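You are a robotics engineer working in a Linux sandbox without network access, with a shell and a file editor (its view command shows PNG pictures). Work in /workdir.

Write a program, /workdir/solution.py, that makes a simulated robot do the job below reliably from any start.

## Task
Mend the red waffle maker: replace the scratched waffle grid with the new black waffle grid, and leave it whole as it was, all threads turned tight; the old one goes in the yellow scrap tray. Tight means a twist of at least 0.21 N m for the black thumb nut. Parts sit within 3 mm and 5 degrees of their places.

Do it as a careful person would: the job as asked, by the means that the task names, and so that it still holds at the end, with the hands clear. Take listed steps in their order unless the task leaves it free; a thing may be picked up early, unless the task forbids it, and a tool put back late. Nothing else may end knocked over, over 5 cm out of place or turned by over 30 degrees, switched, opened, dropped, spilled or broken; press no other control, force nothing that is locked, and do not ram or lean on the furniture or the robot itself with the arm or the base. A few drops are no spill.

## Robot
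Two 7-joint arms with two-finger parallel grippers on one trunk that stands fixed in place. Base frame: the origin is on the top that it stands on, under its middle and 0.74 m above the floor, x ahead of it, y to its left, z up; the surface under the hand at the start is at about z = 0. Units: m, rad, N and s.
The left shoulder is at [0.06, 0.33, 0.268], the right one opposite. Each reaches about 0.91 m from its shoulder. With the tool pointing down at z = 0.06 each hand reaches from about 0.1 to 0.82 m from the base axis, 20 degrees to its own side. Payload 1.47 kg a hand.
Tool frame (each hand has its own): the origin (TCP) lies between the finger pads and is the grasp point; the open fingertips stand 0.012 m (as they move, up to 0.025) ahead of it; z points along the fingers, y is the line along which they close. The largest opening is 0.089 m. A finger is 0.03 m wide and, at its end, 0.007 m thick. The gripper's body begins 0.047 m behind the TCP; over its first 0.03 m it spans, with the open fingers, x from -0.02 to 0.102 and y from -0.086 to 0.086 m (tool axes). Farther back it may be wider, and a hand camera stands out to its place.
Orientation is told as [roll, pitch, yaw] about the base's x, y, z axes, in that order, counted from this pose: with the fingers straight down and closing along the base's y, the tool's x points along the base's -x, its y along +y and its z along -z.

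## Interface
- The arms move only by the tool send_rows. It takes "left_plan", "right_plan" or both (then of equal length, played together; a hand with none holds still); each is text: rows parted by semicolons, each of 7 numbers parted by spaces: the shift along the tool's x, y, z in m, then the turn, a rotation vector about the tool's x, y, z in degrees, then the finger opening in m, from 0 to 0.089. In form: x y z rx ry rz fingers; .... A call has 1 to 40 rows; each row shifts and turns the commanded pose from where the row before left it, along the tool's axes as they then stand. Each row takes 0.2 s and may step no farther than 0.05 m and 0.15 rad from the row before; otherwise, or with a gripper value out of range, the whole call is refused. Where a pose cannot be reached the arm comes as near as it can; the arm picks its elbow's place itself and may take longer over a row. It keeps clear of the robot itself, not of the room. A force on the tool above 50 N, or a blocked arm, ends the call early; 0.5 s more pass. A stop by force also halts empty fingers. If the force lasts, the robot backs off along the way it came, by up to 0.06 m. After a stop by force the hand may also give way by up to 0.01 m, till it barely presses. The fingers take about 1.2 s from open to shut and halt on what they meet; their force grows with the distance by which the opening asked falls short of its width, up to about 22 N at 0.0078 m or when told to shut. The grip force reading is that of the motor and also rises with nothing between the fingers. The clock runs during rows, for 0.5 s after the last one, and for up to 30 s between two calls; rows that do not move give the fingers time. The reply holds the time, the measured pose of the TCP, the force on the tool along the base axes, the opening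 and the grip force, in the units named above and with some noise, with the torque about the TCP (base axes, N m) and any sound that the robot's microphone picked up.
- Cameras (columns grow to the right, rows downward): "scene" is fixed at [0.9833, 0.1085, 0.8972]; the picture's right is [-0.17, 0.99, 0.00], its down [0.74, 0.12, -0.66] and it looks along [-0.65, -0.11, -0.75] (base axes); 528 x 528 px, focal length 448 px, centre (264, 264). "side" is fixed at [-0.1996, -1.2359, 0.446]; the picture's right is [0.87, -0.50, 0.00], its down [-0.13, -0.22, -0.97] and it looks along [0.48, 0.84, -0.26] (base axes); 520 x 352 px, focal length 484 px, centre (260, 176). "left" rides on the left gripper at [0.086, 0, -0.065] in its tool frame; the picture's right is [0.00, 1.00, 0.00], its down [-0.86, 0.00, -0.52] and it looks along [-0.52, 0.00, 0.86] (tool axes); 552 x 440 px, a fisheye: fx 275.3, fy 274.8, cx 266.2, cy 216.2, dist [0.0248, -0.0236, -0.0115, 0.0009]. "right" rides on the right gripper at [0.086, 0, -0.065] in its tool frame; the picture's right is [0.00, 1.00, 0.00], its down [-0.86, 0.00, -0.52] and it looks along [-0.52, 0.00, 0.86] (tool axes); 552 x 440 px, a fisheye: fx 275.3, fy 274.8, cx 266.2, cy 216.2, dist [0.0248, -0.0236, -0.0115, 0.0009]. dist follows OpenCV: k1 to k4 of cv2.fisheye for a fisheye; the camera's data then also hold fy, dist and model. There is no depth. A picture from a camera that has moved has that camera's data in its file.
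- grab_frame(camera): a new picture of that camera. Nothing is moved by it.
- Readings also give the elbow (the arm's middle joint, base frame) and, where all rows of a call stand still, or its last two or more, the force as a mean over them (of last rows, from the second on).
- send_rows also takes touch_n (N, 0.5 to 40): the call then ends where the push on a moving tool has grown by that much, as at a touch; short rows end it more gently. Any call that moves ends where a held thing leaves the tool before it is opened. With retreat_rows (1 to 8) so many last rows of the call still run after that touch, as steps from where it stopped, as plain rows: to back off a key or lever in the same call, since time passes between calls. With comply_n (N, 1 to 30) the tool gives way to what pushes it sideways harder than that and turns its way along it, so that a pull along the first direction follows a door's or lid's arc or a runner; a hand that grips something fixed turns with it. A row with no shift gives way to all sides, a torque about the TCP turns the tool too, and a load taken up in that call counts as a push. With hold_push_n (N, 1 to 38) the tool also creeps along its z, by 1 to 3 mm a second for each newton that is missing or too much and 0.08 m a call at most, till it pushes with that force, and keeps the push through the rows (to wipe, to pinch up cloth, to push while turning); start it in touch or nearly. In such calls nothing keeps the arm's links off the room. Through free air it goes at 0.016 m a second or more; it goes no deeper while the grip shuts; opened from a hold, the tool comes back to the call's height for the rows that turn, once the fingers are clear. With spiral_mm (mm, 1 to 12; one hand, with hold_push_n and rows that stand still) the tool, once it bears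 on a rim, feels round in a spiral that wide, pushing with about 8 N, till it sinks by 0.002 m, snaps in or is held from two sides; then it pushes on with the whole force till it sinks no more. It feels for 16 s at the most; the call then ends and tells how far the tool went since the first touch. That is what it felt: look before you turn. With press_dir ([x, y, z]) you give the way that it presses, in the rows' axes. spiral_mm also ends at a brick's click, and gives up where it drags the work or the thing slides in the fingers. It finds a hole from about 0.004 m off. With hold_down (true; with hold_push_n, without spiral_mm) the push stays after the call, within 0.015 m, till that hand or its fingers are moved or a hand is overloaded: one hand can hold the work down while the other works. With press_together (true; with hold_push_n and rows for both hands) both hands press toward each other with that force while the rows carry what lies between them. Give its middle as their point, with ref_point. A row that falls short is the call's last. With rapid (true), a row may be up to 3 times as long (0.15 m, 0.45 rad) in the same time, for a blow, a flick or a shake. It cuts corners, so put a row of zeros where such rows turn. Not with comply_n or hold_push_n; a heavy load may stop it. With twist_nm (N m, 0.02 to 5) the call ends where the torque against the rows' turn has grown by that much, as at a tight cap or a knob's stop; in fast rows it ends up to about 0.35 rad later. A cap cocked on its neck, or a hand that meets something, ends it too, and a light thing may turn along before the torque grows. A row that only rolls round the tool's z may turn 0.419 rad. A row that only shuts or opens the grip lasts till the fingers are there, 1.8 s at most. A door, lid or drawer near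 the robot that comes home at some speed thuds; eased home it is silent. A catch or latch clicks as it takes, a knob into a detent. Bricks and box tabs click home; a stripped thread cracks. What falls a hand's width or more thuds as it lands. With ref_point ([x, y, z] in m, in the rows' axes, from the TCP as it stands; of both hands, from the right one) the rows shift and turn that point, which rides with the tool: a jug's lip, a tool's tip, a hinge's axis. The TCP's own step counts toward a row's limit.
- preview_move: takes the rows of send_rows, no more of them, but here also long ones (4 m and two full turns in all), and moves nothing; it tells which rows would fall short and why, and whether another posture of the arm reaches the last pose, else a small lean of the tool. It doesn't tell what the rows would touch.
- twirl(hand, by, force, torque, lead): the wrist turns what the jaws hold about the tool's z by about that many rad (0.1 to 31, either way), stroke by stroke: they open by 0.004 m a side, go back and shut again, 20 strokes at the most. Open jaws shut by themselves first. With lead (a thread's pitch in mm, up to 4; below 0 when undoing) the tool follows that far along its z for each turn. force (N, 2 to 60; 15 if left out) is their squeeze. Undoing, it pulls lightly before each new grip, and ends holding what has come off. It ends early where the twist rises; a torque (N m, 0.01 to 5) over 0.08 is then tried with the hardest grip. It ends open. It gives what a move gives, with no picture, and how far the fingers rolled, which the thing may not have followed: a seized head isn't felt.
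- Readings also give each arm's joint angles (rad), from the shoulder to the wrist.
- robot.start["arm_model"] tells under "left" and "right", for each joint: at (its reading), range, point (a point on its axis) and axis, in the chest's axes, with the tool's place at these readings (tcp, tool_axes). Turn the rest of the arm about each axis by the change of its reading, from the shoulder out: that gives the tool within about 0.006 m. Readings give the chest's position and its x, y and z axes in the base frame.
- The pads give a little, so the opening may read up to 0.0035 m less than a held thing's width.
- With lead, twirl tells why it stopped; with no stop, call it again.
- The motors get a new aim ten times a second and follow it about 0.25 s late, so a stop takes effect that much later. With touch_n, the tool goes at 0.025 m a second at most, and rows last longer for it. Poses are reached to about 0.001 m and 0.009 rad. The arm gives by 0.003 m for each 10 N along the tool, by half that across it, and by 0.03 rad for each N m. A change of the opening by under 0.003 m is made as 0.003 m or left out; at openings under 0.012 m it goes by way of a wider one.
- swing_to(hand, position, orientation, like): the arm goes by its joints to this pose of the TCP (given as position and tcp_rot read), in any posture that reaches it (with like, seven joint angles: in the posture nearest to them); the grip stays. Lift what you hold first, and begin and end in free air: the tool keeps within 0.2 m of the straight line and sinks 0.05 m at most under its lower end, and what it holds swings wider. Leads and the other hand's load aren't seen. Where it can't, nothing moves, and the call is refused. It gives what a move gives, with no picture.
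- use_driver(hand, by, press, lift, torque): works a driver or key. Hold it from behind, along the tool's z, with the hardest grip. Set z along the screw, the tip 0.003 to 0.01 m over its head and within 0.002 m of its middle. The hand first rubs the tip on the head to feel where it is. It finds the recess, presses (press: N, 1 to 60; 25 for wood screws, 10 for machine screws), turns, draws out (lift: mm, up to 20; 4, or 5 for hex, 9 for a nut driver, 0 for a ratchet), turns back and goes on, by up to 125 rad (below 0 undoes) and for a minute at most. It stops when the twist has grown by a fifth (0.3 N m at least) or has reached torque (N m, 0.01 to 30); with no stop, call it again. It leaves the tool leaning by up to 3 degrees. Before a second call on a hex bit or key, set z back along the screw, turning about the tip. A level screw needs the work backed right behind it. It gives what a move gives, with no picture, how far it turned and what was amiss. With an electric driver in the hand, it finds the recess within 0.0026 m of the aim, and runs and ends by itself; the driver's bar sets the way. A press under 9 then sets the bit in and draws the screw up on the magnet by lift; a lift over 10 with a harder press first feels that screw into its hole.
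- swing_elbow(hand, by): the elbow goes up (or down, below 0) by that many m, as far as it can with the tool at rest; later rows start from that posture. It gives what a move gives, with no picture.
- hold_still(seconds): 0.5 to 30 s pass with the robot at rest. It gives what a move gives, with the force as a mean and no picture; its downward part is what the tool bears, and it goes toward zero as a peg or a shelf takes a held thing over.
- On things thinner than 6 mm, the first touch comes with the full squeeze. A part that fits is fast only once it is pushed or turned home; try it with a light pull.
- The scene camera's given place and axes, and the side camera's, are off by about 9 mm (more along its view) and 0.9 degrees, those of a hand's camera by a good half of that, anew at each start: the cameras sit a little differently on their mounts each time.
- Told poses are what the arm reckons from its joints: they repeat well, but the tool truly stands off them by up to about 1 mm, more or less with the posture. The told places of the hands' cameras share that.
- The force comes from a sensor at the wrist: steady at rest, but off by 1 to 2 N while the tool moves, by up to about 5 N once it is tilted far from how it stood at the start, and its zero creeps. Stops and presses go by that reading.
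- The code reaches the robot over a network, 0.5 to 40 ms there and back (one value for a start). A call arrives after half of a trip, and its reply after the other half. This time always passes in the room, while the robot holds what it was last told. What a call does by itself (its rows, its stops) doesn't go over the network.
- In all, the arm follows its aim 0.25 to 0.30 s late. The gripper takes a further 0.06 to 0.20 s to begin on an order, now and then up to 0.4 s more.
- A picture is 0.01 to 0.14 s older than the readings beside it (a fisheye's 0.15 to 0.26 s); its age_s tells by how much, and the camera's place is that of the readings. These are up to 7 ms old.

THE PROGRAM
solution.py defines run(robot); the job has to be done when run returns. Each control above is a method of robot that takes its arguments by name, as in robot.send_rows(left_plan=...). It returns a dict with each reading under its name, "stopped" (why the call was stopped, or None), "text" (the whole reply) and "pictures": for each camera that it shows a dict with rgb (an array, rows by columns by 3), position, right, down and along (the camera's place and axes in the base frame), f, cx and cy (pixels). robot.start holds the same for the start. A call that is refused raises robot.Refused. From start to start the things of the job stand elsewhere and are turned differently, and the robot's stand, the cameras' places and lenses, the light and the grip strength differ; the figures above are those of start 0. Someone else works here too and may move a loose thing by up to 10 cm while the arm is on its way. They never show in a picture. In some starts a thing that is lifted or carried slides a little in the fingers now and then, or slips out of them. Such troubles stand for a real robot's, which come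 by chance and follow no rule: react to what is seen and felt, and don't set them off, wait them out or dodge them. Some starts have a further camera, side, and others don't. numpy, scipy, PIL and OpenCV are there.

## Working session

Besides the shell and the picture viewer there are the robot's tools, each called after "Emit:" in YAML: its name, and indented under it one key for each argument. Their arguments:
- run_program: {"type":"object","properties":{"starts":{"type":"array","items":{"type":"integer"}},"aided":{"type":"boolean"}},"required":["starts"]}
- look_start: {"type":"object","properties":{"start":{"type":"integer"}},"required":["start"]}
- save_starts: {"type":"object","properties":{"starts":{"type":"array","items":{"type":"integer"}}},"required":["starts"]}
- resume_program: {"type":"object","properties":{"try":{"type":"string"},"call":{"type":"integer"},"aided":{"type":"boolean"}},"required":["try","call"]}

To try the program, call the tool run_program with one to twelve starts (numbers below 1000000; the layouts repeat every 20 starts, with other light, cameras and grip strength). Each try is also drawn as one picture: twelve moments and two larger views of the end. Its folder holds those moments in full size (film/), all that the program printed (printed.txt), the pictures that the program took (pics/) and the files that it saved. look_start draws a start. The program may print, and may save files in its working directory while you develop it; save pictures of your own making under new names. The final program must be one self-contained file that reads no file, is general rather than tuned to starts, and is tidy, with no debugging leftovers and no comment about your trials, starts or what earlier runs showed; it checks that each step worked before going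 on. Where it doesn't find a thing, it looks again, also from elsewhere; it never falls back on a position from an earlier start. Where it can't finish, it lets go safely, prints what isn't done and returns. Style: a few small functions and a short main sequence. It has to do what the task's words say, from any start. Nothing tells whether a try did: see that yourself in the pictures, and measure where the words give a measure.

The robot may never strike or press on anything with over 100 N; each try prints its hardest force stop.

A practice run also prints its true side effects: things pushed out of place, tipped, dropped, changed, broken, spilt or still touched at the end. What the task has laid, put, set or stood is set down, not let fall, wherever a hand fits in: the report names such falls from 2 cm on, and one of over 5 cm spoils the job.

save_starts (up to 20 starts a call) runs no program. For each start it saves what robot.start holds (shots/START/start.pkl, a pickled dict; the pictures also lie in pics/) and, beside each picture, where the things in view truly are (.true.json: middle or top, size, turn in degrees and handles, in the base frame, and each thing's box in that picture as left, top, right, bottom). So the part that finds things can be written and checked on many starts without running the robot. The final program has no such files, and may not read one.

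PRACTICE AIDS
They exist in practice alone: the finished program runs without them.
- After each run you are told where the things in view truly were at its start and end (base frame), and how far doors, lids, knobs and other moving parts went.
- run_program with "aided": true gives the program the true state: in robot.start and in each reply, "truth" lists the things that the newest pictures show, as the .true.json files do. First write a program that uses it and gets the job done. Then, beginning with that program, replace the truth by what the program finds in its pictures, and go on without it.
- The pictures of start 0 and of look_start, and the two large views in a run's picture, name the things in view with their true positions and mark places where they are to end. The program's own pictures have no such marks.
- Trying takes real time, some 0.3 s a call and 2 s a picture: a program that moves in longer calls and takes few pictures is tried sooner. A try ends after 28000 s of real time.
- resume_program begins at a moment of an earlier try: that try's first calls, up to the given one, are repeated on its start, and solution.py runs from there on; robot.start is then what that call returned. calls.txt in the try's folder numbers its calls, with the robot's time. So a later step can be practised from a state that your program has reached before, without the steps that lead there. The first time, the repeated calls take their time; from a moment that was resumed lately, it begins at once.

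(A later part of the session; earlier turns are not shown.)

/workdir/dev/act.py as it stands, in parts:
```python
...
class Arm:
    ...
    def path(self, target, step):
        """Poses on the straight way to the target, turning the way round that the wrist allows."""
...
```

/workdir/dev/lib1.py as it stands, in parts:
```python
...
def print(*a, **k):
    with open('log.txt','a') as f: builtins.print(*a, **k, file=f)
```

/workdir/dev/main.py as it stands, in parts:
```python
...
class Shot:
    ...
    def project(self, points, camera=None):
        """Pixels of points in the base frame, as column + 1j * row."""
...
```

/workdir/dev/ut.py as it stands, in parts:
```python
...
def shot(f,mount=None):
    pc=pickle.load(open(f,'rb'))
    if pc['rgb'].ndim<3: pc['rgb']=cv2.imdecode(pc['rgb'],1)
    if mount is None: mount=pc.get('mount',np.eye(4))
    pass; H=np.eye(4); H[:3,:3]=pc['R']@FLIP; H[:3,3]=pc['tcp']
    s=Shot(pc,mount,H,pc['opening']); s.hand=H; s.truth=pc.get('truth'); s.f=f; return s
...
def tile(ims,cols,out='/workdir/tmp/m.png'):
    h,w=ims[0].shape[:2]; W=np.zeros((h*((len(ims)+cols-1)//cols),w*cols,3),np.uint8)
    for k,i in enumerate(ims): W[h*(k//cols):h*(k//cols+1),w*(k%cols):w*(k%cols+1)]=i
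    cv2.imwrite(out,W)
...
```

```bash
cd /workdir && cat > dev/lg.sh <<'E'
#!/bin/sh
# usage: lg.sh run from to [width]
awk -v a=$2 -v b=$3 '$1>=a && $1<=b' /workdir/runs/$1/log.txt | sed -E 's/ +/ /g' | cut -c1-${4:-230}
E
chmod +x dev/lg.sh; dev/lg.sh 014_start1 186 222
```

```text
 186 627.8 . send_rows left [0.2747, 0.0013, 0.1285] [ 0.2 -0.1 90.3] F [0.1, 1.1, -1.9] op 0.0052 q [ 1.34 -0.11 -0.35 2.47 -0.05 0.78 -0.54] 
 186 627.8 check_load ()
 187 628.6 . send_rows left [0.2747, 0.0014, 0.1283] [ 0.2 -0.1 90.3] F [0.0, 1.1, -1.9] op 0.0052 q [ 1.34 -0.11 -0.35 2.47 -0.05 0.78 -0.54] 
 188 628.6 PIC 41 checkload <0.2747 0.0014 0.1283 y90.3 t0.2>
 188 628.6 TRUE batter drip ring [0.364, 0.001, 0.104] -89.0 2
 188 628.6 TRUE scratched waffle grid [0.365, 0.0, 0.071] -90.0 0
 188 628.6 find RING (p041) (<0.3643 0.0031 0.0957 y0.1 t2.1> 0.7789) 0.1s
 188 628.6 pick_up -> <0.5004 0.2806 0.0000 y0.0 t0.0>
 188 628.6 carry (<0.5004 0.2806 0.0000 y0.0 t0.0>)
 189 629.7 . send_rows left [0.2751, 0.0012, 0.1393] [ 0.2 -0.1 90.3] F [-0.3, 0.9, -2.4] op 0.0052 q [ 1.34 -0.13 -0.34 2.45 -0.06 0.82 -0.53] 
 190 630.7 . send_rows left [0.2761, 0.0014, 0.1397] [-0.2 -0.1 90.3] F [0.1, 1.4, -1.7] op 0.0052 q [ 1.34 -0.13 -0.34 2.45 -0.07 0.82 -0.52] 
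 191 632.5 . send_rows left [0.2759, 0.1634, 0.139] [ 0. 0.3 90.3] F [-0.1, 1.1, -0.3] op 0.0 q [ 1.09 -0.65 -0.46 2.83 -0.34 0.93 -0.64] >> ['stopped in row 8 (left hand): the held thing left the tool; the commanded pose is now t
 191 632.5 SETBACK stopped in row 8 (left hand): the held thing left the tool; the commanded pose is now the measured one
 191 632.5 recover ()
 192 634.1 . send_rows left [0.2758, 0.1634, 0.139] [ 0. 0.2 90.2] F [-0.1, 0.7, -0.3] op 0.006 q [ 1.09 -0.64 -0.46 2.83 -0.34 0.93 -0.64] 
 193 635.0 . send_rows left [0.2751, 0.1638, 0.1704] [-0.1 0.2 90.2] F [0.6, 1.1, -0.3] op 0.006 q [ 1.09 -0.71 -0.42 2.77 -0.31 1.05 -0.65] 
 193 635.0 move_once (drip ring None <0.5004 0.2806 0.0000 y0.0 t0.0> False)
 193 635.0 pick_up (drip ring <0.5004 0.2806 0.0000 y0.0 t0.0>)
 193 635.0 reach_for (drip ring <0.5004 0.2806 0.0000 y0.0 t0.0>)
 193 635.0 search (drip ring)
 194 636.8 . send_rows left [0.3659, 0.165, 0.2401] [-0.1 0.2 60. ] F [-0.2, 0.9, -0.3] op 0.0888 q [ 1.25 -0.55 -0.65 2.4 -0.34 1.21 -1.29] 
 194 636.8 look_past_load ()
 195 637.6 . send_rows left [0.3657, 0.165, 0.2401] [-0.1 0.2 60.1] F [-0.1, 0.9, 0.1] op 0.0888 q [ 1.25 -0.55 -0.65 2.4 -0.34 1.21 -1.29] 
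 196 637.6 PIC 42 lookpastload <0.3657 0.1650 0.2401 y60.1 t0.2>
 196 637.6 TRUE batter drip ring [0.377, 0.169, 0.052] -103.0 21
 196 637.6 look_past_load -> p042
 196 637.6 find RING (p042) (<0.3772 0.1663 0.0437 y-11.2 t20.8> 0.7859) 0.6s
 196 637.6 accept (drip ring <0.3772 0.1663 0.0437 y-11.2 t20.8> 0.7859)
 196 637.6 accept -> True
 196 637.6 choose_grip (drip ring <0.5004 0.2806 0.0000 y0.0 t0.0>)
 196 637.6 choose_grip -> (left <0.0903 -0.0000 0.0295 y-90.0 t0.0> <0.5004 0.2806 0.0000 y0.0 t0.0>)
 197 645.0 . send_rows left [0.4654, 0.1825, 0.1701] [ 4.3 -20.3 -101.9] F [0.4, 1.4, -0.4] op 0.0136 q [ 0.74 -0.11 -0.52 2.37 0.41 0.83 1.32] 
 198 646.0 . send_rows left [0.4651, 0.1825, 0.1336] [ 4.3 -20.3 -101.9] F [0.4, 1.4, -0.1] op 0.0136 q [ 0.74 -0.03 -0.52 2.4 0.51 0.75 1.22] 
 198 646.0 close_look (drip ring)
 199 646.8 . send_rows left [0.4651, 0.1824, 0.1339] [ 4.3 -20.3 -101.9] F [0.6, 1.3, -0.5] op 0.0136 q [ 0.74 -0.03 -0.52 2.4 0.51 0.75 1.22] 
 200 646.8 PIC 43 closelook <0.4651 0.1824 0.1339 y-101.1 t20.7>
 200 646.8 TRUE batter drip ring [0.377, 0.169, 0.052] -103.0 21
 200 646.8 spot (drip ring (p043))
 200 646.8 find RING (p043) (<0.3761 0.1648 0.0445 y-11.4 t20.9> 0.8136) 0.2s
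 200 646.8 accept (drip ring <0.3761 0.1648 0.0445 y-11.4 t20.9> 0.8136)
 200 646.8 accept -> True
 200 646.8 spot -> True
 200 646.8 close_look -> True
 201 647.9 . send_rows left [0.4653, 0.1712, 0.1105] [ 4.3 -20.3 -102. ] F [0.6, 1.4, -0.5] op 0.0136 q [ 0.75 0.04 -0.5 2.41 0.6 0.69 1.17] 
 202 650.9 . send_rows left [0.465, 0.1584, 0.078] [ 4. -20.7 -101.8] F [0.7, 1.1, -0.1] op 0.0136 q [ 0.75 0.14 -0.46 2.4 0.74 0.64 1.07] {'touch_n': 3} 
 202 650.9 reach_for -> <0.5004 0.2806 0.0000 y0.0 t0.0>
 203 652.6 . send_rows left [0.465, 0.1585, 0.0778] [ 4.1 -20.7 -101.9] F [0.7, 1.7, 0.0] op 0.0052 q [ 0.75 0.14 -0.46 2.4 0.74 0.64 1.07] 
 204 655.0 . send_rows left [0.4652, 0.1586, 0.1083] [ 3.9 -20.8 -102.2] F [0.7, 1.4, -1.9] op 0.0052 q [ 0.76 0.06 -0.48 2.4 0.62 0.7 1.16] 
 204 655.0 check_load ()
 205 655.8 . send_rows left [0.4651, 0.1586, 0.108] [ 3.9 -20.8 -102.2] F [0.5, 1.4, -1.9] op 0.0052 q [ 0.76 0.06 -0.48 2.4 0.62 0.7 1.16] 
 206 655.8 PIC 44 checkload <0.4651 0.1586 0.1080 y-101.5 t21.1>
 206 655.8 TRUE batter drip ring [0.377, 0.167, 0.081] -102.0 21
 206 655.8 find RING (p044) (<0.3771 0.1634 0.0742 y-11.6 t20.9> 0.7616) 0.1s
 206 655.8 pick_up -> <0.5004 0.2806 0.0000 y0.0 t0.0>
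 206 655.8 carry (<0.5004 0.2806 0.0000 y0.0 t0.0>)
 207 657.1 . send_rows left [0.4648, 0.1591, 0.1397] [ 3.9 -20.8 -102.2] F [0.3, 1.5, -2.1] op 0.0052 q [ 0.75 -0.02 -0.48 2.38 0.52 0.76 1.26] 
 208 659.5 . send_rows left [0.5902, 0.2828, 0.1399] [ -0.5 -0.3 -89.7] F [0.0, 0.7, -2.0] op 0.0052 q [ 0.69 0.38 -0.66 1.9 0.29 0.96 1.46] 
 208 659.5 check_load ()
 209 660.3 . send_rows left [0.5898, 0.2822, 0.1396] [ -0.5 -0.4 -89.7] F [0.0, 0.8, -1.8] op 0.0052 q [ 0.69 0.38 -0.66 1.91 0.29 0.96 1.46] 
 210 660.3 PIC 45 checkload <0.5898 0.2822 0.1396 y-89.7 t0.7>
 210 660.3 TRUE batter drip ring [0.5, 0.282, 0.117] -89.0 1
 210 660.3 find RING (p045) (<0.5000 0.2805 0.1092 y-0.0 t0.9> 0.8279) 0.1s
 210 660.3 lower (<0.5004 0.2806 0.0000 y0.0 t0.0>)
 211 661.4 . send_rows left [0.5902, 0.2821, 0.1397] [ -1.3 0. -89.7] F [0.1, 0.8, -1.8] op 0.0052 q [ 0.68 0.39 -0.66 1.89 0.29 0.98 1.47] 
 212 669.8 . send_rows left [0.5922, 0.2828, 0.0298] [ -1.3 0. -89.7] F [0.1, 1.0, -1.8] op 0.0052 q [ 0.59 0.59 -0.55 1.94 0.44 0.76 1.37] {'touch_n': 4} >> ["stopped in row 39 (left hand): the force on the tool changed by as muc
 212 669.8 lower -> 0.0008
 212 669.8 release ()
 213 671.4 . send_rows left [0.5913, 0.2827, 0.03] [ -1.3 0. -89.7] F [0.0, 0.8, -0.1] op 0.014 q [ 0.6 0.59 -0.55 1.94 0.44 0.75 1.37] 
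 214 673.1 . send_rows left [0.5913, 0.2824, 0.0897] [ -1.3 0. -89.7] F [0.1, 0.6, -0.5] op 0.014 q [ 0.64 0.47 -0.61 1.92 0.35 0.87 1.43] 
 214 673.1 close_look (drip ring)
 215 673.9 . send_rows left [0.5913, 0.2824, 0.0895] [ -1.3 0. -89.7] F [0.2, 0.6, -0.5] op 0.014 q [ 0.64 0.47 -0.61 1.92 0.35 0.87 1.43] 
 216 673.9 PIC 46 closelook <0.5913 0.2824 0.0895 y-89.7 t1.3>
 216 673.9 TRUE batter drip ring [0.503, 0.282, 0.009] -89.0 0
 216 673.9 spot (drip ring (p046))
 216 673.9 find RING (p046) (<0.5026 0.2813 0.0006 y1.3 t0.1> 0.8256) 0.1s
 216 673.9 accept (drip ring <0.5026 0.2813 0.0006 y1.3 t0.1> 0.8256)
 216 673.9 accept -> True
 216 673.9 spot -> True
 216 673.9 close_look -> True
 216 673.9 release -> True
 216 673.9 move (scratched grid scrap tray <0.0000 0.0000 0.0040 y0.0 t0.0>)
 216 673.9 persist (g scratched grid scrap tray <0.0000 0.0000 0.0040 y0.0 t0.0> False)
 216 673.9 move_once (scratched grid scrap tray <0.0000 0.0000 0.0040 y0.0 t0.0> False)
 216 673.9 choose_grip (scratched grid <0.2651 -0.3088 0.0040 y-2.9 t0.0>)
 216 673.9 choose_grip -> (left <0.0000 0.0000 0.0342 y90.0 t0.0> <0.2651 -0.3088 0.0040 y-2.9 t0.0>)
 216 673.9 inspect (scrap tray)
 217 675.4 . send_rows left [0.5915, 0.2817, 0.1702] [ -1.3 0.2 -89.7] F [-0.1, 1.1, -0.1] op 0.014 q [ 0.68 0.35 -0.65 1.84 0.24 1.05 1.5 ] 
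 218 677.4 . send_rows left [0.3645, 0.282, 0.1694] [ -1.1 0.1 -89.6] F [0.1, 0.6, -0.2] op 0.0888 q [ 0.71 -0.55 -0.53 2.65 -0.31 1.02 2. ] 
 219 682.7 . send_rows left [0.3651, -0.2964, 0.2073] [ -0.2 -0.2 113.1] F [0.2, 0.9, 0.0] op 0.0888 q [ 1.14 1.1 -0.12 0.4 0.1 1.64 -0.07] >> ['left hand out of reach, approached as far as the arm can: row 22 (row 22: the arm is 
 220 683.5 . send_rows left [0.3645, -0.2969, 0.2069] [ -0.1 -0.1 112.6] F [0.1, 1.0, -0.2] op 0.0888 q [ 1.14 1.08 -0.09 0.45 0.08 1.62 -0.07] >> ['left hand out of reach, approached as far as the arm can: row 1 (row 1: the arm i
 221 684.2 . send_rows left [0.3646, -0.297, 0.2073] [ -0.1 -0.1 112.2] F [-0.2, 1.1, 0.1] op 0.0888 q [ 1.14 1.08 -0.09 0.45 0.08 1.62 -0.08] >> ['left hand out of reach, approached as far as the arm can: row 1 (row 1: the arm is
 221 684.2 SETBACK the left hand does not get there
 221 684.2 recover ()
 222 685.6 . send_rows left [0.3646, -0.297, 0.2072] [ -0.1 -0.1 112.2] F [0.1, 1.0, 0.1] op 0.0888 q [ 1.14 1.08 -0.09 0.45 0.08 1.62 -0.08] 
```

```bash
cd /workdir && dev/lg.sh 014_start7 240 269
```

```text
 240 727.9 . send_rows right [0.3134, -0.2491, 0.2109] [ 0.1 -0.1 -19.7] F [0.5, -0.2, 0.0] op 0.0887 q [ 1.63 -1.39 -0.88 2.61 -0.88 1.73 -1.58] 
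 241 727.9 PIC 50 inspect <0.3134 -0.2491 0.2109 y-19.7 t0.2>
 241 727.9 spot (waffle maker (p050))
 241 727.9 find MAKER (p050) (<0.3149 -0.2496 0.0000 y0.6 t0.0> 0.8157) 0.1s
 241 727.9 accept (waffle maker <0.3149 -0.2496 0.0000 y0.6 t0.0> 0.8157)
 241 727.9 accept -> True
 241 727.9 spot -> True
 241 727.9 pick_up (new grid <0.3149 -0.2496 0.0620 y0.6 t0.0>)
 241 727.9 reach_for (new grid <0.3149 -0.2496 0.0620 y0.6 t0.0>)
 241 727.9 choose_grip (new grid <0.3149 -0.2496 0.0620 y0.6 t0.0>)
 241 727.9 choose_grip -> (right <0.0000 0.0000 0.0342 y-90.0 t0.0> <0.3149 -0.2496 0.0620 y-179.4 t0.0>)
 242 729.5 . send_rows right [0.315, -0.2494, 0.2108] [ 0.1 0. -19.7] F [0.5, 0.0, -0.1] op 0.0272 q [ 1.63 -1.39 -0.89 2.61 -0.88 1.73 -1.58] 
 243 734.5 . send_rows right [0.3159, 0.1083, 0.1703] [ 0.5 -0.2 -168.9] F [0.4, 0.2, -0.1] op 0.0272 q [ 2.09 0.43 -1.17 1.96 0.44 1.06 0.53] 
 244 735.9 . send_rows right [0.1983, 0.1085, 0.1701] [ 0.1 0.2 -169. ] F [0.3, 0.1, 0.2] op 0.0272 q [ 2.66 0.23 -1.44 2.17 0.28 0.96 0.86] 
 245 737.0 . send_rows right [0.1982, 0.1085, 0.0939] [ 0.2 0.1 -168.9] F [0.3, 0.0, 0.0] op 0.0272 q [ 2.36 0.38 -1.13 2.24 0.49 0.8 0.72] 
 245 737.0 close_look (new grid)
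 246 737.8 . send_rows right [0.1983, 0.1084, 0.094] [ 0.1 0.2 -168.9] F [0.4, 0.0, 0.1] op 0.0272 q [ 2.37 0.38 -1.13 2.24 0.49 0.8 0.72] 
 247 737.8 PIC 51 closelook <0.1983 0.1084 0.0940 y-168.9 t0.2>
 247 737.8 TRUE black waffle grid [0.198, 0.108, 0.009] 11.0 0
 247 737.8 spot (new grid (p051))
 247 737.8 find GRID (p051) (<0.1974 0.1084 -0.0000 y-78.7 t0.3> 0.8058) 0.1s
 247 737.8 accept (new grid <0.1974 0.1084 -0.0000 y-78.7 t0.3> 0.8058)
 247 737.8 accept -> True
 247 737.8 spot -> True
 247 737.8 close_look -> True
 248 738.9 . send_rows right [0.1977, 0.1082, 0.0689] [ -0.1 -0.1 -168.4] F [0.4, 0.1, 0.2] op 0.0272 q [ 2.3 0.44 -1.05 2.24 0.58 0.75 0.65] 
 249 741.9 . send_rows right [0.1976, 0.1087, 0.034] [ 0. -0.2 -168.9] F [0.2, 0.0, 0.2] op 0.0272 q [ 2.21 0.52 -0.93 2.24 0.68 0.69 0.59] {'touch_n': 3} 
 249 741.9 reach_for -> <0.3149 -0.2496 0.0620 y-179.4 t0.0>
 250 743.6 . send_rows right [0.1976, 0.1087, 0.034] [ 0. -0.2 -168.9] F [0.1, -0.6, 1.2] op 0.0215 q [ 2.21 0.52 -0.93 2.24 0.68 0.69 0.59] 
 251 746.0 . send_rows right [0.1975, 0.1085, 0.065] [ 0. -0.2 -168.9] F [0.4, 0.1, -4.1] op 0.0215 q [ 2.3 0.46 -1.04 2.24 0.6 0.75 0.64] 
 251 746.0 check_load ()
 252 746.8 . send_rows right [0.1975, 0.1083, 0.0648] [ 0. -0.2 -168.9] F [0.2, 0.0, -4.0] op 0.0215 q [ 2.3 0.46 -1.04 2.24 0.6 0.75 0.64] 
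 253 746.8 PIC 52 checkload <0.1975 0.1083 0.0648 y-168.9 t0.2>
 253 746.8 TRUE black waffle grid [0.197, 0.108, 0.04] 11.0 0
 253 746.8 find GRID (p052) (<0.1972 0.1080 0.0306 y-78.6 t0.3> 0.7836) 0.2s
 253 746.8 pick_up -> <0.3149 -0.2496 0.0620 y-179.4 t0.0>
 253 746.8 carry (<0.3149 -0.2496 0.0620 y-179.4 t0.0>)
 254 748.1 . send_rows right [0.1971, 0.1084, 0.1192] [ -0.1 -0.1 -168.9] F [0.3, 0.0, 0.2] op 0.0 q [ 2.44 0.32 -1.22 2.22 0.41 0.85 0.77] >> ['stopped in row 3 (right hand): the held thing left the tool; the commanded pose is no
 254 748.1 SETBACK stopped in row 3 (right hand): the held thing left the tool; the commanded pose is now the measured one
 254 748.1 recover ()
 255 749.8 . send_rows right [0.1972, 0.1081, 0.1191] [ -0.1 -0.1 -168.9] F [0.6, 0.0, 0.0] op 0.006 q [ 2.44 0.32 -1.22 2.22 0.41 0.85 0.77] 
 256 751.0 . send_rows right [0.1973, 0.1083, 0.1695] [ -0.1 -0.1 -168.9] F [0.1, 0.0, 0.0] op 0.006 q [ 2.63 0.19 -1.4 2.17 0.23 0.95 0.9 ] 
 256 751.0 move_once (new grid waffle maker <0.0000 0.0000 0.0620 y0.0 t0.0> True)
 256 751.0 choose_grip (new grid <0.3149 -0.2496 0.0620 y0.6 t0.0>)
 256 751.0 choose_grip -> (right <0.0000 0.0000 0.0342 y-90.0 t0.0> <0.3149 -0.2496 0.0620 y-179.4 t0.0>)
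 256 751.0 inspect (waffle maker)
 257 752.4 . send_rows right [0.3154, 0.108, 0.1702] [ -0.2 -0.2 -168.8] F [0.4, 0.0, 0.0] op 0.0872 q [ 2.09 0.41 -1.16 1.97 0.44 1.04 0.53] 
 258 757.3 . send_rows right [0.3149, -0.2495, 0.2099] [ 0. 0.2 -19.9] F [0.1, 0.0, 0.1] op 0.0887 q [ 1.63 -1.39 -0.89 2.6 -0.88 1.73 -1.58] 
 259 758.1 . send_rows right [0.315, -0.2493, 0.21] [ -0.1 0.2 -20. ] F [0.3, 0.0, -0.1] op 0.0887 q [ 1.63 -1.38 -0.89 2.6 -0.88 1.73 -1.58] 
 260 758.1 PIC 53 inspect <0.3150 -0.2493 0.2100 y-20.0 t0.2>
 260 758.1 spot (waffle maker (p053))
 260 758.1 find MAKER (p053) (<0.3149 -0.2497 0.0000 y0.6 t0.0> 0.8146) 0.1s
 260 758.1 accept (waffle maker <0.3149 -0.2497 0.0000 y0.6 t0.0> 0.8146)
 260 758.1 accept -> True
 260 758.1 spot -> True
 260 758.1 pick_up (new grid <0.3149 -0.2497 0.0620 y0.6 t0.0>)
 260 758.1 reach_for (new grid <0.3149 -0.2497 0.0620 y0.6 t0.0>)
 260 758.1 search (new grid)
 261 759.2 . send_rows right [0.3149, -0.2493, 0.21] [ -0.1 0.2 -20. ] F [0.1, 0.0, 0.0] op 0.0887 q [ 1.63 -1.38 -0.89 2.6 -0.88 1.73 -1.58] 
 262 761.7 . send_rows right [0.3144, 0.1087, 0.239] [ 0. -0.3 -60.1] F [0.5, 0.5, 0.1] op 0.0887 q [ 2.96 -0.55 -1.66 1.83 -0.57 1.3 -0.64] 
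 262 761.7 look_past_load ()
 263 762.5 . send_rows right [0.3144, 0.1087, 0.2391] [ 0.1 -0.2 -60.1] F [0.3, 0.2, 0.1] op 0.0887 q [ 2.96 -0.55 -1.66 1.84 -0.57 1.3 -0.64] 
 264 762.5 PIC 54 lookpastload <0.3144 0.1087 0.2391 y-60.1 t0.3>
 264 762.5 look_past_load -> p054
 264 762.5 find GRID (p054) (<0.1969 0.1072 -0.0010 y-78.8 t0.7> 0.7772) 0.6s
 264 762.5 accept (new grid <0.1969 0.1072 -0.0010 y-78.8 t0.7> 0.7772)
 264 762.5 accept -> True
 264 762.5 choose_grip (new grid <0.3149 -0.2497 0.0620 y0.6 t0.0>)
 264 762.5 choose_grip -> (right <0.0000 0.0000 0.0342 y-90.0 t0.0> <0.3149 -0.2497 0.0620 y-179.4 t0.0>)
 265 766.9 . send_rows right [0.1977, 0.1081, 0.1697] [ 0.6 -0.3 -168.9] F [0.3, 0.0, 0.4] op 0.0272 q [ 3.04 -0.24 -1.72 2.16 -0.28 0.98 1.29] 
 266 768.0 . send_rows right [0.1982, 0.1076, 0.1259] [ 0.6 -0.2 -168.6] F [0.3, -0.1, 0.1] op 0.0272 q [ 3.06 -0.88 -1.58 2.15 -0.97 1.22 1.75] >> ['right hand out of reach, approached as far as the arm can: row 2 (row 2: joint 1
 267 768.8 . send_rows right [0.1983, 0.1081, 0.1232] [ 0.7 -0.2 -168.6] F [0.2, -0.2, 0.1] op 0.0272 q [ 3.07 -0.88 -1.59 2.14 -0.97 1.22 1.75] >> ['right hand out of reach, approached as far as the arm can: row 1 (row 1: joint 1
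 268 769.6 . send_rows right [0.1985, 0.1073, 0.1201] [ 0.3 -0.5 -169.1] F [0.3, 0.1, 0.1] op 0.0272 q [ 3.06 -0.93 -1.58 2.15 -1.01 1.24 1.78] >> ['right hand out of reach, approached as far as the arm can: row 1 (row 1: joint 1 
 268 769.6 SETBACK the right hand does not get there
 268 769.6 recover ()
 269 771.1 . send_rows right [0.1987, 0.1075, 0.12] [ 0. 0. -169.1] F [0.3, 0.0, 0.1] op 0.0333 q [ 3.06 -0.93 -1.58 2.15 -1.02 1.23 1.78] 
```

```bash
cd /workdir && dev/lg.sh 014_start5 246 376 200 | grep -vE "accept|spot|look_past|send_rows.*\] $" | head -120
```

```text
 247 734.8 check_load ()
 249 735.5 PIC 52 checkload <0.3333 0.2287 0.0642 y158.9 t0.0>
 249 735.5 TRUE black waffle grid [0.334, 0.228, 0.039] -111.0 0
 249 735.5 find GRID (p052) (<0.3334 0.2284 0.0304 y-21.2 t0.6> 0.7266) 0.2s
 249 735.5 pick_up -> <0.3650 -0.0996 0.0620 y179.7 t0.0>
 249 735.5 carry (<0.3650 -0.0996 0.0620 y179.7 t0.0>)
 252 743.1 . send_rows left [0.3658, -0.0711, 0.1444] [-0.1 0.5 13.8] F [-0.2, -0.9, -1.0] op 0.0 q [ 1.08 0.21 -0.18 2.03 0.06 0.9 -2.02] >> ['stopped in row 21 (left hand): the held thing left the t
 252 743.1 SETBACK stopped in row 21 (left hand): the held thing left the tool; the commanded pose is now the measured one
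 252 743.1 recover ()
 254 745.8 move_once (new grid waffle maker <0.0000 0.0000 0.0620 y0.0 t0.0> True)
 254 745.8 choose_grip (new grid <0.3650 -0.0996 0.0620 y-0.3 t0.0>)
 254 745.8 choose_grip -> (left <0.0000 0.0000 0.0342 y180.0 t0.0> <0.3650 -0.0996 0.0620 y179.7 t0.0>)
 254 745.8 inspect (waffle maker)
 257 747.7 PIC 53 inspect <0.3649 -0.0999 0.2100 y20.0 t0.1>
 257 747.7 TRUE black waffle grid [0.35, -0.042, 0.084] 167.0 10
 257 747.7 find MAKER (p053) (<0.3699 -0.0977 0.0000 y-2.3 t0.0> 0.6263) 0.1s
 257 747.7 pick_up (new grid <0.3699 -0.0977 0.0620 y-2.3 t0.0>)
 257 747.7 reach_for (new grid <0.3699 -0.0977 0.0620 y-2.3 t0.0>)
 257 747.7 search (new grid)
 260 750.6 PIC 54 lookpastload <0.3704 -0.0703 0.2398 y60.0 t0.1>
 260 750.6 TRUE black waffle grid [0.35, -0.042, 0.084] 167.0 10
 260 750.6 find GRID (p054) (<0.3506 -0.0389 0.0764 y75.6 t4.9> 0.4544) 0.7s
 263 755.8 PIC 55 lookpastload <0.3704 -0.0705 0.2396 y169.9 t0.1>
 263 755.8 TRUE black waffle grid [0.35, -0.042, 0.084] 167.0 10
 263 755.8 find GRID (p055) (<0.3500 -0.0404 0.0747 y76.6 t9.6> 0.7489) 0.6s
 263 755.8 choose_grip (new grid <0.3699 -0.0977 0.0620 y-2.3 t0.0>)
 263 755.8 choose_grip -> (left <0.0000 0.0000 0.0342 y0.0 t0.0> <0.3699 -0.0977 0.0620 y-2.3 t0.0>)
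 265 761.1 close_look (new grid)
 267 761.8 PIC 56 closelook <0.3444 -0.0551 0.1677 y76.4 t9.4>
 267 761.8 TRUE black waffle grid [0.35, -0.042, 0.084] 167.0 10
 267 761.8 find GRID (p056) (<0.3501 -0.0404 0.0750 y76.7 t10.0> 0.7508) 0.1s
 267 761.8 close_look -> True
 269 766.0 . send_rows left [0.3481, -0.0457, 0.1089] [ -1.5 -10. 76.8] F [-0.7, -0.5, -1.2] op 0.0268 q [ 1.13 0.24 -0.17 2.09 -0.14 0.91 -0.74] {'touch_n': 3} 
 269 766.0 reach_for -> <0.3699 -0.0977 0.0620 y-2.3 t0.0>
 271 770.1 check_load ()
 273 770.8 PIC 57 checkload <0.3479 -0.0461 0.1386 y76.6 t10.1>
 273 770.8 TRUE black waffle grid [0.35, -0.043, 0.113] 167.0 10
 273 770.8 find GRID (p057) (<0.3497 -0.0409 0.1051 y76.7 t10.2> 0.6861) 0.1s
 273 770.8 pick_up -> <0.3699 -0.0977 0.0620 y-2.3 t0.0>
 273 770.8 carry (<0.3699 -0.0977 0.0620 y-2.3 t0.0>)
 275 775.2 check_load ()
 277 775.9 PIC 58 checkload <0.3705 -0.0978 0.1439 y-2.0 t0.2>
 277 775.9 TRUE black waffle grid [0.37, -0.098, 0.119] 88.0 0
 277 775.9 find GRID (p058) (<0.3696 -0.0976 0.1096 y-1.9 t0.1> 0.6864) 0.1s
 279 776.9 PIC 59 lookpastload <0.3705 -0.0978 0.1439 y-2.0 t0.2>
 279 776.9 TRUE black waffle grid [0.37, -0.098, 0.119] 88.0 0
 279 776.9 slip_over_studs (<0.3699 -0.0977 0.0620 y-2.3 t0.0>)
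 279 776.9 lower (<0.3699 -0.0977 0.0620 y-2.3 t0.0>)
 281 782.3 . send_rows left [0.3707, -0.0987, 0.0966] [-0.1 -0.2 -2.5] F [-0.2, -0.4, -3.3] op 0.0216 q [ 1. 0.36 -0.06 1.98 0.03 0.8 -2.26] {'touch_n': 5} >> ["stopped in row 19 (left hand): the forc
 281 782.3 lower -> 0.0003
 281 782.3 check_load ()
 283 783.0 PIC 60 checkload <0.3708 -0.0988 0.0966 y-2.5 t0.3>
 283 783.0 TRUE black waffle grid [0.37, -0.099, 0.071] 88.0 0
 283 783.0 find GRID (p060) (<0.3705 -0.0985 0.0623 y-2.4 t0.8> 0.6547) 0.2s
 283 783.0 release ()
 285 786.4 close_look (new grid)
 287 787.1 PIC 61 closelook <0.3714 -0.0982 0.1567 y-2.5 t0.3>
 287 787.1 TRUE black waffle grid [0.37, -0.099, 0.071] 88.0 0
 287 787.1 find GRID (p061) (<0.3704 -0.0984 0.0619 y-2.3 t0.4> 0.7203) 0.1s
 287 787.1 close_look -> True
 287 787.1 release -> True
 287 787.1 move (drip ring waffle maker <0.0000 0.0000 0.0680 y0.0 t0.0> True)
 287 787.1 persist (g drip ring waffle maker <0.0000 0.0000 0.0680 y0.0 t0.0> True)
 287 787.1 move_once (drip ring waffle maker <0.0000 0.0000 0.0680 y0.0 t0.0> True)
 287 787.1 choose_grip (drip ring <0.3699 -0.0977 0.0680 y-2.3 t0.0>)
 287 787.1 choose_grip -> (left <-0.0903 0.0000 0.0295 y90.0 t0.0> <0.3699 -0.0977 0.0680 y-2.3 t0.0>)
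 287 787.1 inspect (waffle maker)
 291 790.6 PIC 62 inspect <0.3702 -0.0973 0.2096 y19.9 t0.2>
 291 790.6 TRUE black waffle grid [0.37, -0.099, 0.071] 88.0 0
 291 790.6 find MAKER (p062) (<0.3700 -0.0977 0.0000 y-2.2 t0.0> 0.7990) 0.1s
 291 790.6 pick_up (drip ring <0.3700 -0.0977 0.0680 y-2.2 t0.0>)
 291 790.6 reach_for (drip ring <0.3700 -0.0977 0.0680 y-2.2 t0.0>)
 291 790.6 choose_grip (drip ring <0.3700 -0.0977 0.0680 y-2.2 t0.0>)
 291 790.6 choose_grip -> (left <-0.0903 0.0000 0.0295 y90.0 t0.0> <0.3700 -0.0977 0.0680 y-2.2 t0.0>)
 295 798.2 close_look (drip ring)
 297 799.0 PIC 63 closelook <0.4611 0.1679 0.0901 y89.7 t0.3>
 297 799.0 TRUE batter drip ring [0.552, 0.167, 0.009] -90.0 0
 297 799.0 find RING (p063) (<0.5517 0.1675 0.0004 y-0.4 t0.1> 0.8025) 0.1s
 297 799.0 close_look -> True
 299 803.1 . send_rows left [0.4609, 0.1678, 0.0296] [-0.1 0.1 89.7] F [-0.2, -0.5, -0.6] op 0.0144 q [ 0.68 0.26 -0.28 2.39 0.15 0.5 -1.3 ] {'touch_n': 3} 
 299 803.1 reach_for -> <0.3700 -0.0977 0.0680 y-2.2 t0.0>
 301 807.2 check_load ()
 303 808.0 PIC 64 checkload <0.4608 0.1683 0.0601 y89.7 t0.3>
 303 808.0 TRUE batter drip ring [0.55, 0.168, 0.036] -90.0 1
 303 808.0 find RING (p064) (<0.5501 0.1678 0.0279 y-0.4 t1.8> 0.8103) 0.1s
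 303 808.0 pick_up -> <0.3700 -0.0977 0.0680 y-2.2 t0.0>
 303 808.0 carry (<0.3700 -0.0977 0.0680 y-2.2 t0.0>)
 306 815.0 check_load ()
 308 815.8 PIC 65 checkload <0.2798 -0.0934 0.1398 y87.8 t1.5>
 308 815.8 TRUE black waffle grid [0.37, -0.099, 0.071] 88.0 0
 308 815.8 TRUE batter drip ring [0.37, -0.097, 0.118] -92.0 0
 308 815.8 find RING (p065) (<0.3700 -0.0971 0.1097 y-2.3 t0.2> 0.8137) 0.1s
 310 816.8 PIC 66 lookpastload <0.2798 -0.0935 0.1398 y87.8 t1.5>
 310 816.8 TRUE black waffle grid [0.37, -0.099, 0.071] 88.0 0
 310 816.8 TRUE batter drip ring [0.37, -0.097, 0.118] -92.0 0
 310 816.8 slip_over_studs (<0.3700 -0.0977 0.0680 y-2.2 t0.0>)
 310 816.8 lower (<0.3700 -0.0977 0.0680 y-2.2 t0.0>)
 312 821.7 . send_rows left [0.2792, -0.0942, 0.0985] [-1.6 0. 87.8] F [-0.2, -0.5, -2.7] op 0.0052 q [ 0.98 0.2 0.13 2.2 -0.08 0.73 -0.45] {'touch_n': 4} >> ["stopped in row 17 (left hand): the force
 312 821.7 lower -> 0.0006
 312 821.7 check_load ()
 314 822.5 PIC 67 checkload <0.2792 -0.0945 0.0988 y87.8 t1.6>
 314 822.5 TRUE black waffle grid [0.37, -0.099, 0.071] 88.0 0
 314 822.5 TRUE batter drip ring [0.369, -0.098, 0.077] -92.0 0
 314 822.5 find RING (p067) (<0.3687 -0.0981 0.0704 y-2.3 t0.7> 0.6390) 0.1s
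 314 822.5 release ()
 316 826.1 close_look (drip ring)
 318 826.9 PIC 68 closelook <0.2793 -0.0937 0.1582 y87.8 t1.7>
 318 826.9 TRUE black waffle grid [0.37, -0.099, 0.071] 88.0 0
 318 826.9 TRUE batter drip ring [0.369, -0.098, 0.077] -92.0 0
 318 826.9 find RING (p068) (<0.3695 -0.0980 0.0680 y-2.4 t0.1> 0.6549) 0.1s
 318 826.9 close_look -> True
 318 826.9 release -> True
 318 826.9 persist (g left thumb nut <0.0000 0.1100 0.0710 y0.0 t0.0>)
 318 826.9 screw_on_once (left thumb nut <0.0000 0.1100 0.0710 y0.0 t0.0>)
 318 826.9 move_once (left thumb nut waffle maker <0.0000 0.1100 0.0790 y0.0 t0.0> True)
 318 826.9 choose_grip (left thumb nut <0.3743 0.0122 0.0790 y-2.2 t0.0>)
 318 826.9 choose_grip -> (left <0.0000 0.0000 0.0415 y90.0 t0.0> <0.3743 0.0122 0.0790 y-2.2 t0.0>)
 318 826.9 inspect (waffle maker)
 322 831.6 PIC 69 inspect <0.3704 -0.0976 0.2099 y20.1 t0.1>
 322 831.6 TRUE black waffle grid [0.37, -0.099, 0.071] 88.0 0
```

View /workdir/runs/014_start5/film.png

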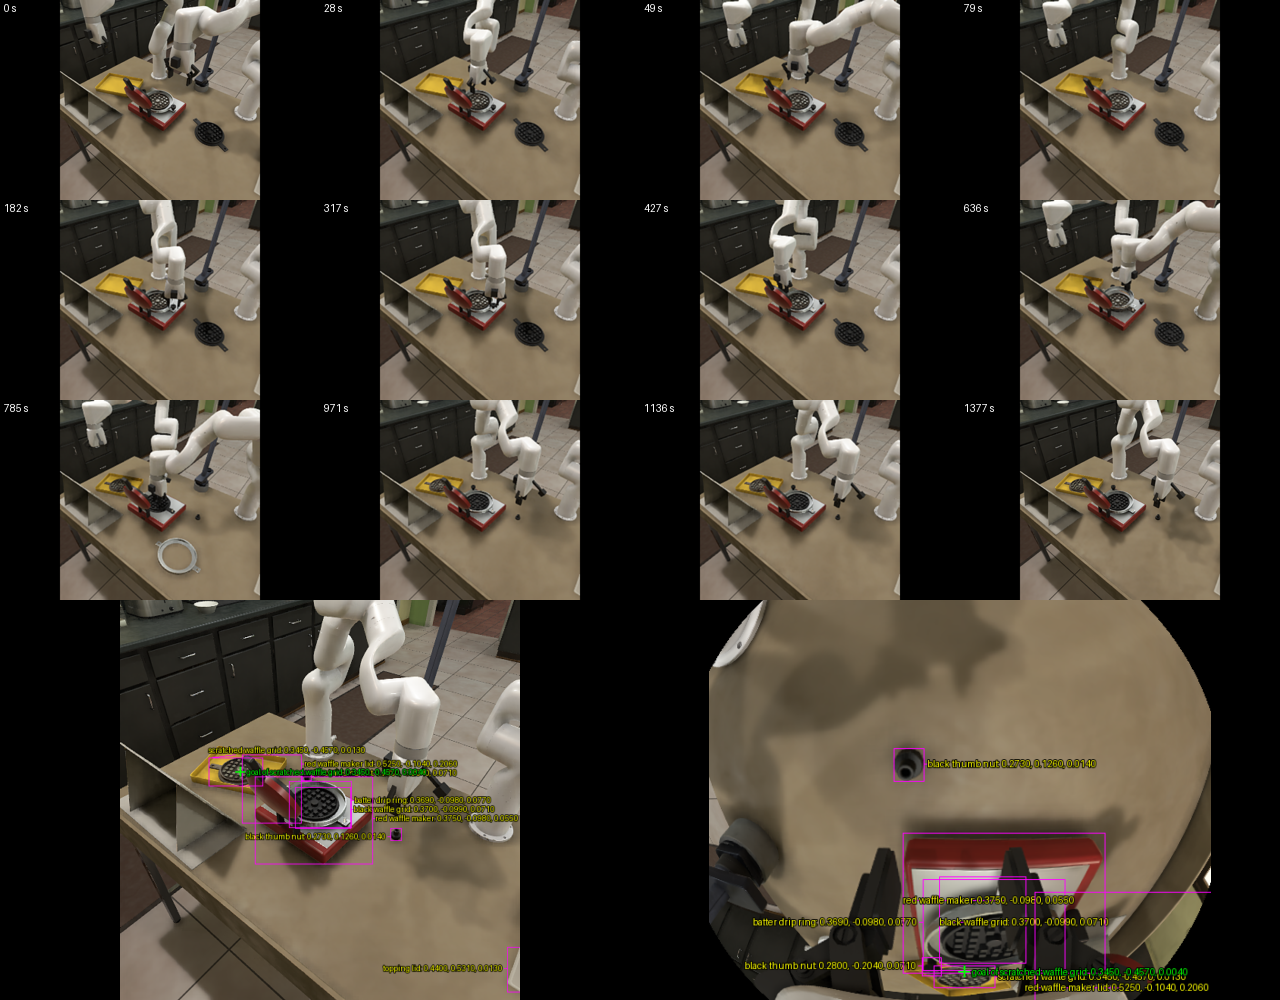

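```bash
cd /workdir && dev/lg.sh 014_start5 322 376 200 | grep -E "PIC|find|TRUE" | head -50; cat > tmp/a.py <<'E'
import sys; sys.path.insert(0,'dev')
from ut import *
ims=[]
for f in sorted(glob.glob('runs/014_start5/p0[78]*.pkl'))[:12]:
    s=shot(f)
    for t in s.truth:
        if 'nut' in t['name'] and t['centre'][2]<.03:
            print(f,t)
            p=s.project(np.array(t['centre'])); im=cv2.getRectSubPix(s.picture['rgb'][...,::-1].copy(),(80,80),(p.real,p.imag)); im=(255*(im/255.)**.6).astype(np.uint8)
            ims.append(cv2.resize(im[::-1,::-1],None,fx=4,fy=4,interpolation=cv2.INTER_CUBIC))
tile(ims,4)
E
python tmp/a.py | tail -2
```

```text
 322 831.6 PIC 69 inspect <0.3704 -0.0976 0.2099 y20.1 t0.1>
 322 831.6 TRUE black waffle grid [0.37, -0.099, 0.071] 88.0 0
 322 831.6 TRUE batter drip ring [0.369, -0.098, 0.077] -92.0 0
 322 831.6 find MAKER (p069) (<0.3637 -0.0984 0.0060 y-2.2 t0.0> 0.6652) 0.1s
 326 836.3 PIC 70 closelook <0.2810 0.0102 0.1599 y89.4 t0.2>
 329 840.5 PIC 71 closelook <0.2814 0.0105 0.1598 y179.5 t0.2>
 330 843.9 find NUT (p070 p071) (<0.2866 0.0159 0.0488 y-0.5 t0.0> 0.1075) 0.1s
 334 847.3 PIC 72 lookpastload <0.3643 0.0110 0.2401 y60.1 t0.1>
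 334 847.3 find NUT (p072) (<0.2776 0.1086 0.0085 y0.0 t0.0> 0.6106) 0.2s
 338 851.3 PIC 73 closelook <0.2770 0.1090 0.1097 y90.1 t0.0>
 338 851.3 TRUE black thumb nut [0.273, 0.126, 0.014] 116.0 180
 341 855.5 PIC 74 closelook <0.2773 0.1085 0.1101 y180.0 t0.2>
 341 855.5 TRUE black thumb nut [0.273, 0.126, 0.014] 116.0 180
 342 858.9 find NUT (p073 p074) (<0.2810 0.1237 -0.0043 y0.0 t0.0> 0.3045) 0.1s
 346 862.7 PIC 75 lookpastload <0.3642 0.1085 0.2402 y59.9 t0.3>
 346 862.7 find NUT (p075) (<0.2765 0.1198 0.0004 y0.0 t0.0> 0.6038) 0.3s
 355 877.4 PIC 76 closelook <0.2761 0.1191 0.1022 y-89.7 t0.2>
 355 877.4 TRUE black thumb nut [0.273, 0.126, 0.014] 116.0 180
 358 881.6 PIC 77 closelook <0.2762 0.1197 0.1023 y-180.0 t0.2>
 358 881.6 TRUE black thumb nut [0.273, 0.126, 0.014] 116.0 180
 359 885.0 find NUT (p076 p077) (<0.2797 0.1253 -0.0093 y0.0 t0.0> 0.2770) 0.1s
 363 888.8 PIC 78 lookpastload <0.3639 0.1202 0.2399 y-60.1 t0.0>
 363 888.8 find NUT (p078) (<0.2761 0.1314 0.0002 y0.0 t0.0> 0.5457) 0.3s
 366 893.6 PIC 79 lookpastload <0.3636 0.1207 0.2399 y-170.0 t0.3>
 366 893.6 find NUT (p079) (<0.2897 0.1278 0.0081 y0.0 t0.0> 0.7141) 0.3s
 370 900.5 PIC 80 closelook <0.2898 0.1282 0.1093 y-89.9 t0.2>
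 370 900.5 TRUE black thumb nut [0.273, 0.126, 0.014] 116.0 180
 373 904.6 PIC 81 closelook <0.2898 0.1280 0.1095 y180.0 t0.2>
 373 904.6 TRUE black thumb nut [0.273, 0.126, 0.014] 116.0 180
 374 908.1 find NUT (p080 p081) (<0.2947 0.1276 0.0153 y0.0 t0.0> 0.2769) 0.1s
runs/014_start5/p080_right_closelook.pkl {'name': 'black thumb nut', 'centre': [0.273, 0.126, 0.014], 'size': [0.028, 0.028, 0.028], 'yaw': 116.0, 'tilt': 180, 'foot_top_z': [0.0, 0.028]}
runs/014_start5/p081_right_closelook.pkl {'name': 'black thumb nut', 'centre': [0.273, 0.126, 0.014], 'size': [0.028, 0.028, 0.028], 'yaw': 116.0, 'tilt': 180, 'foot_top_z': [0.0, 0.028]}
```

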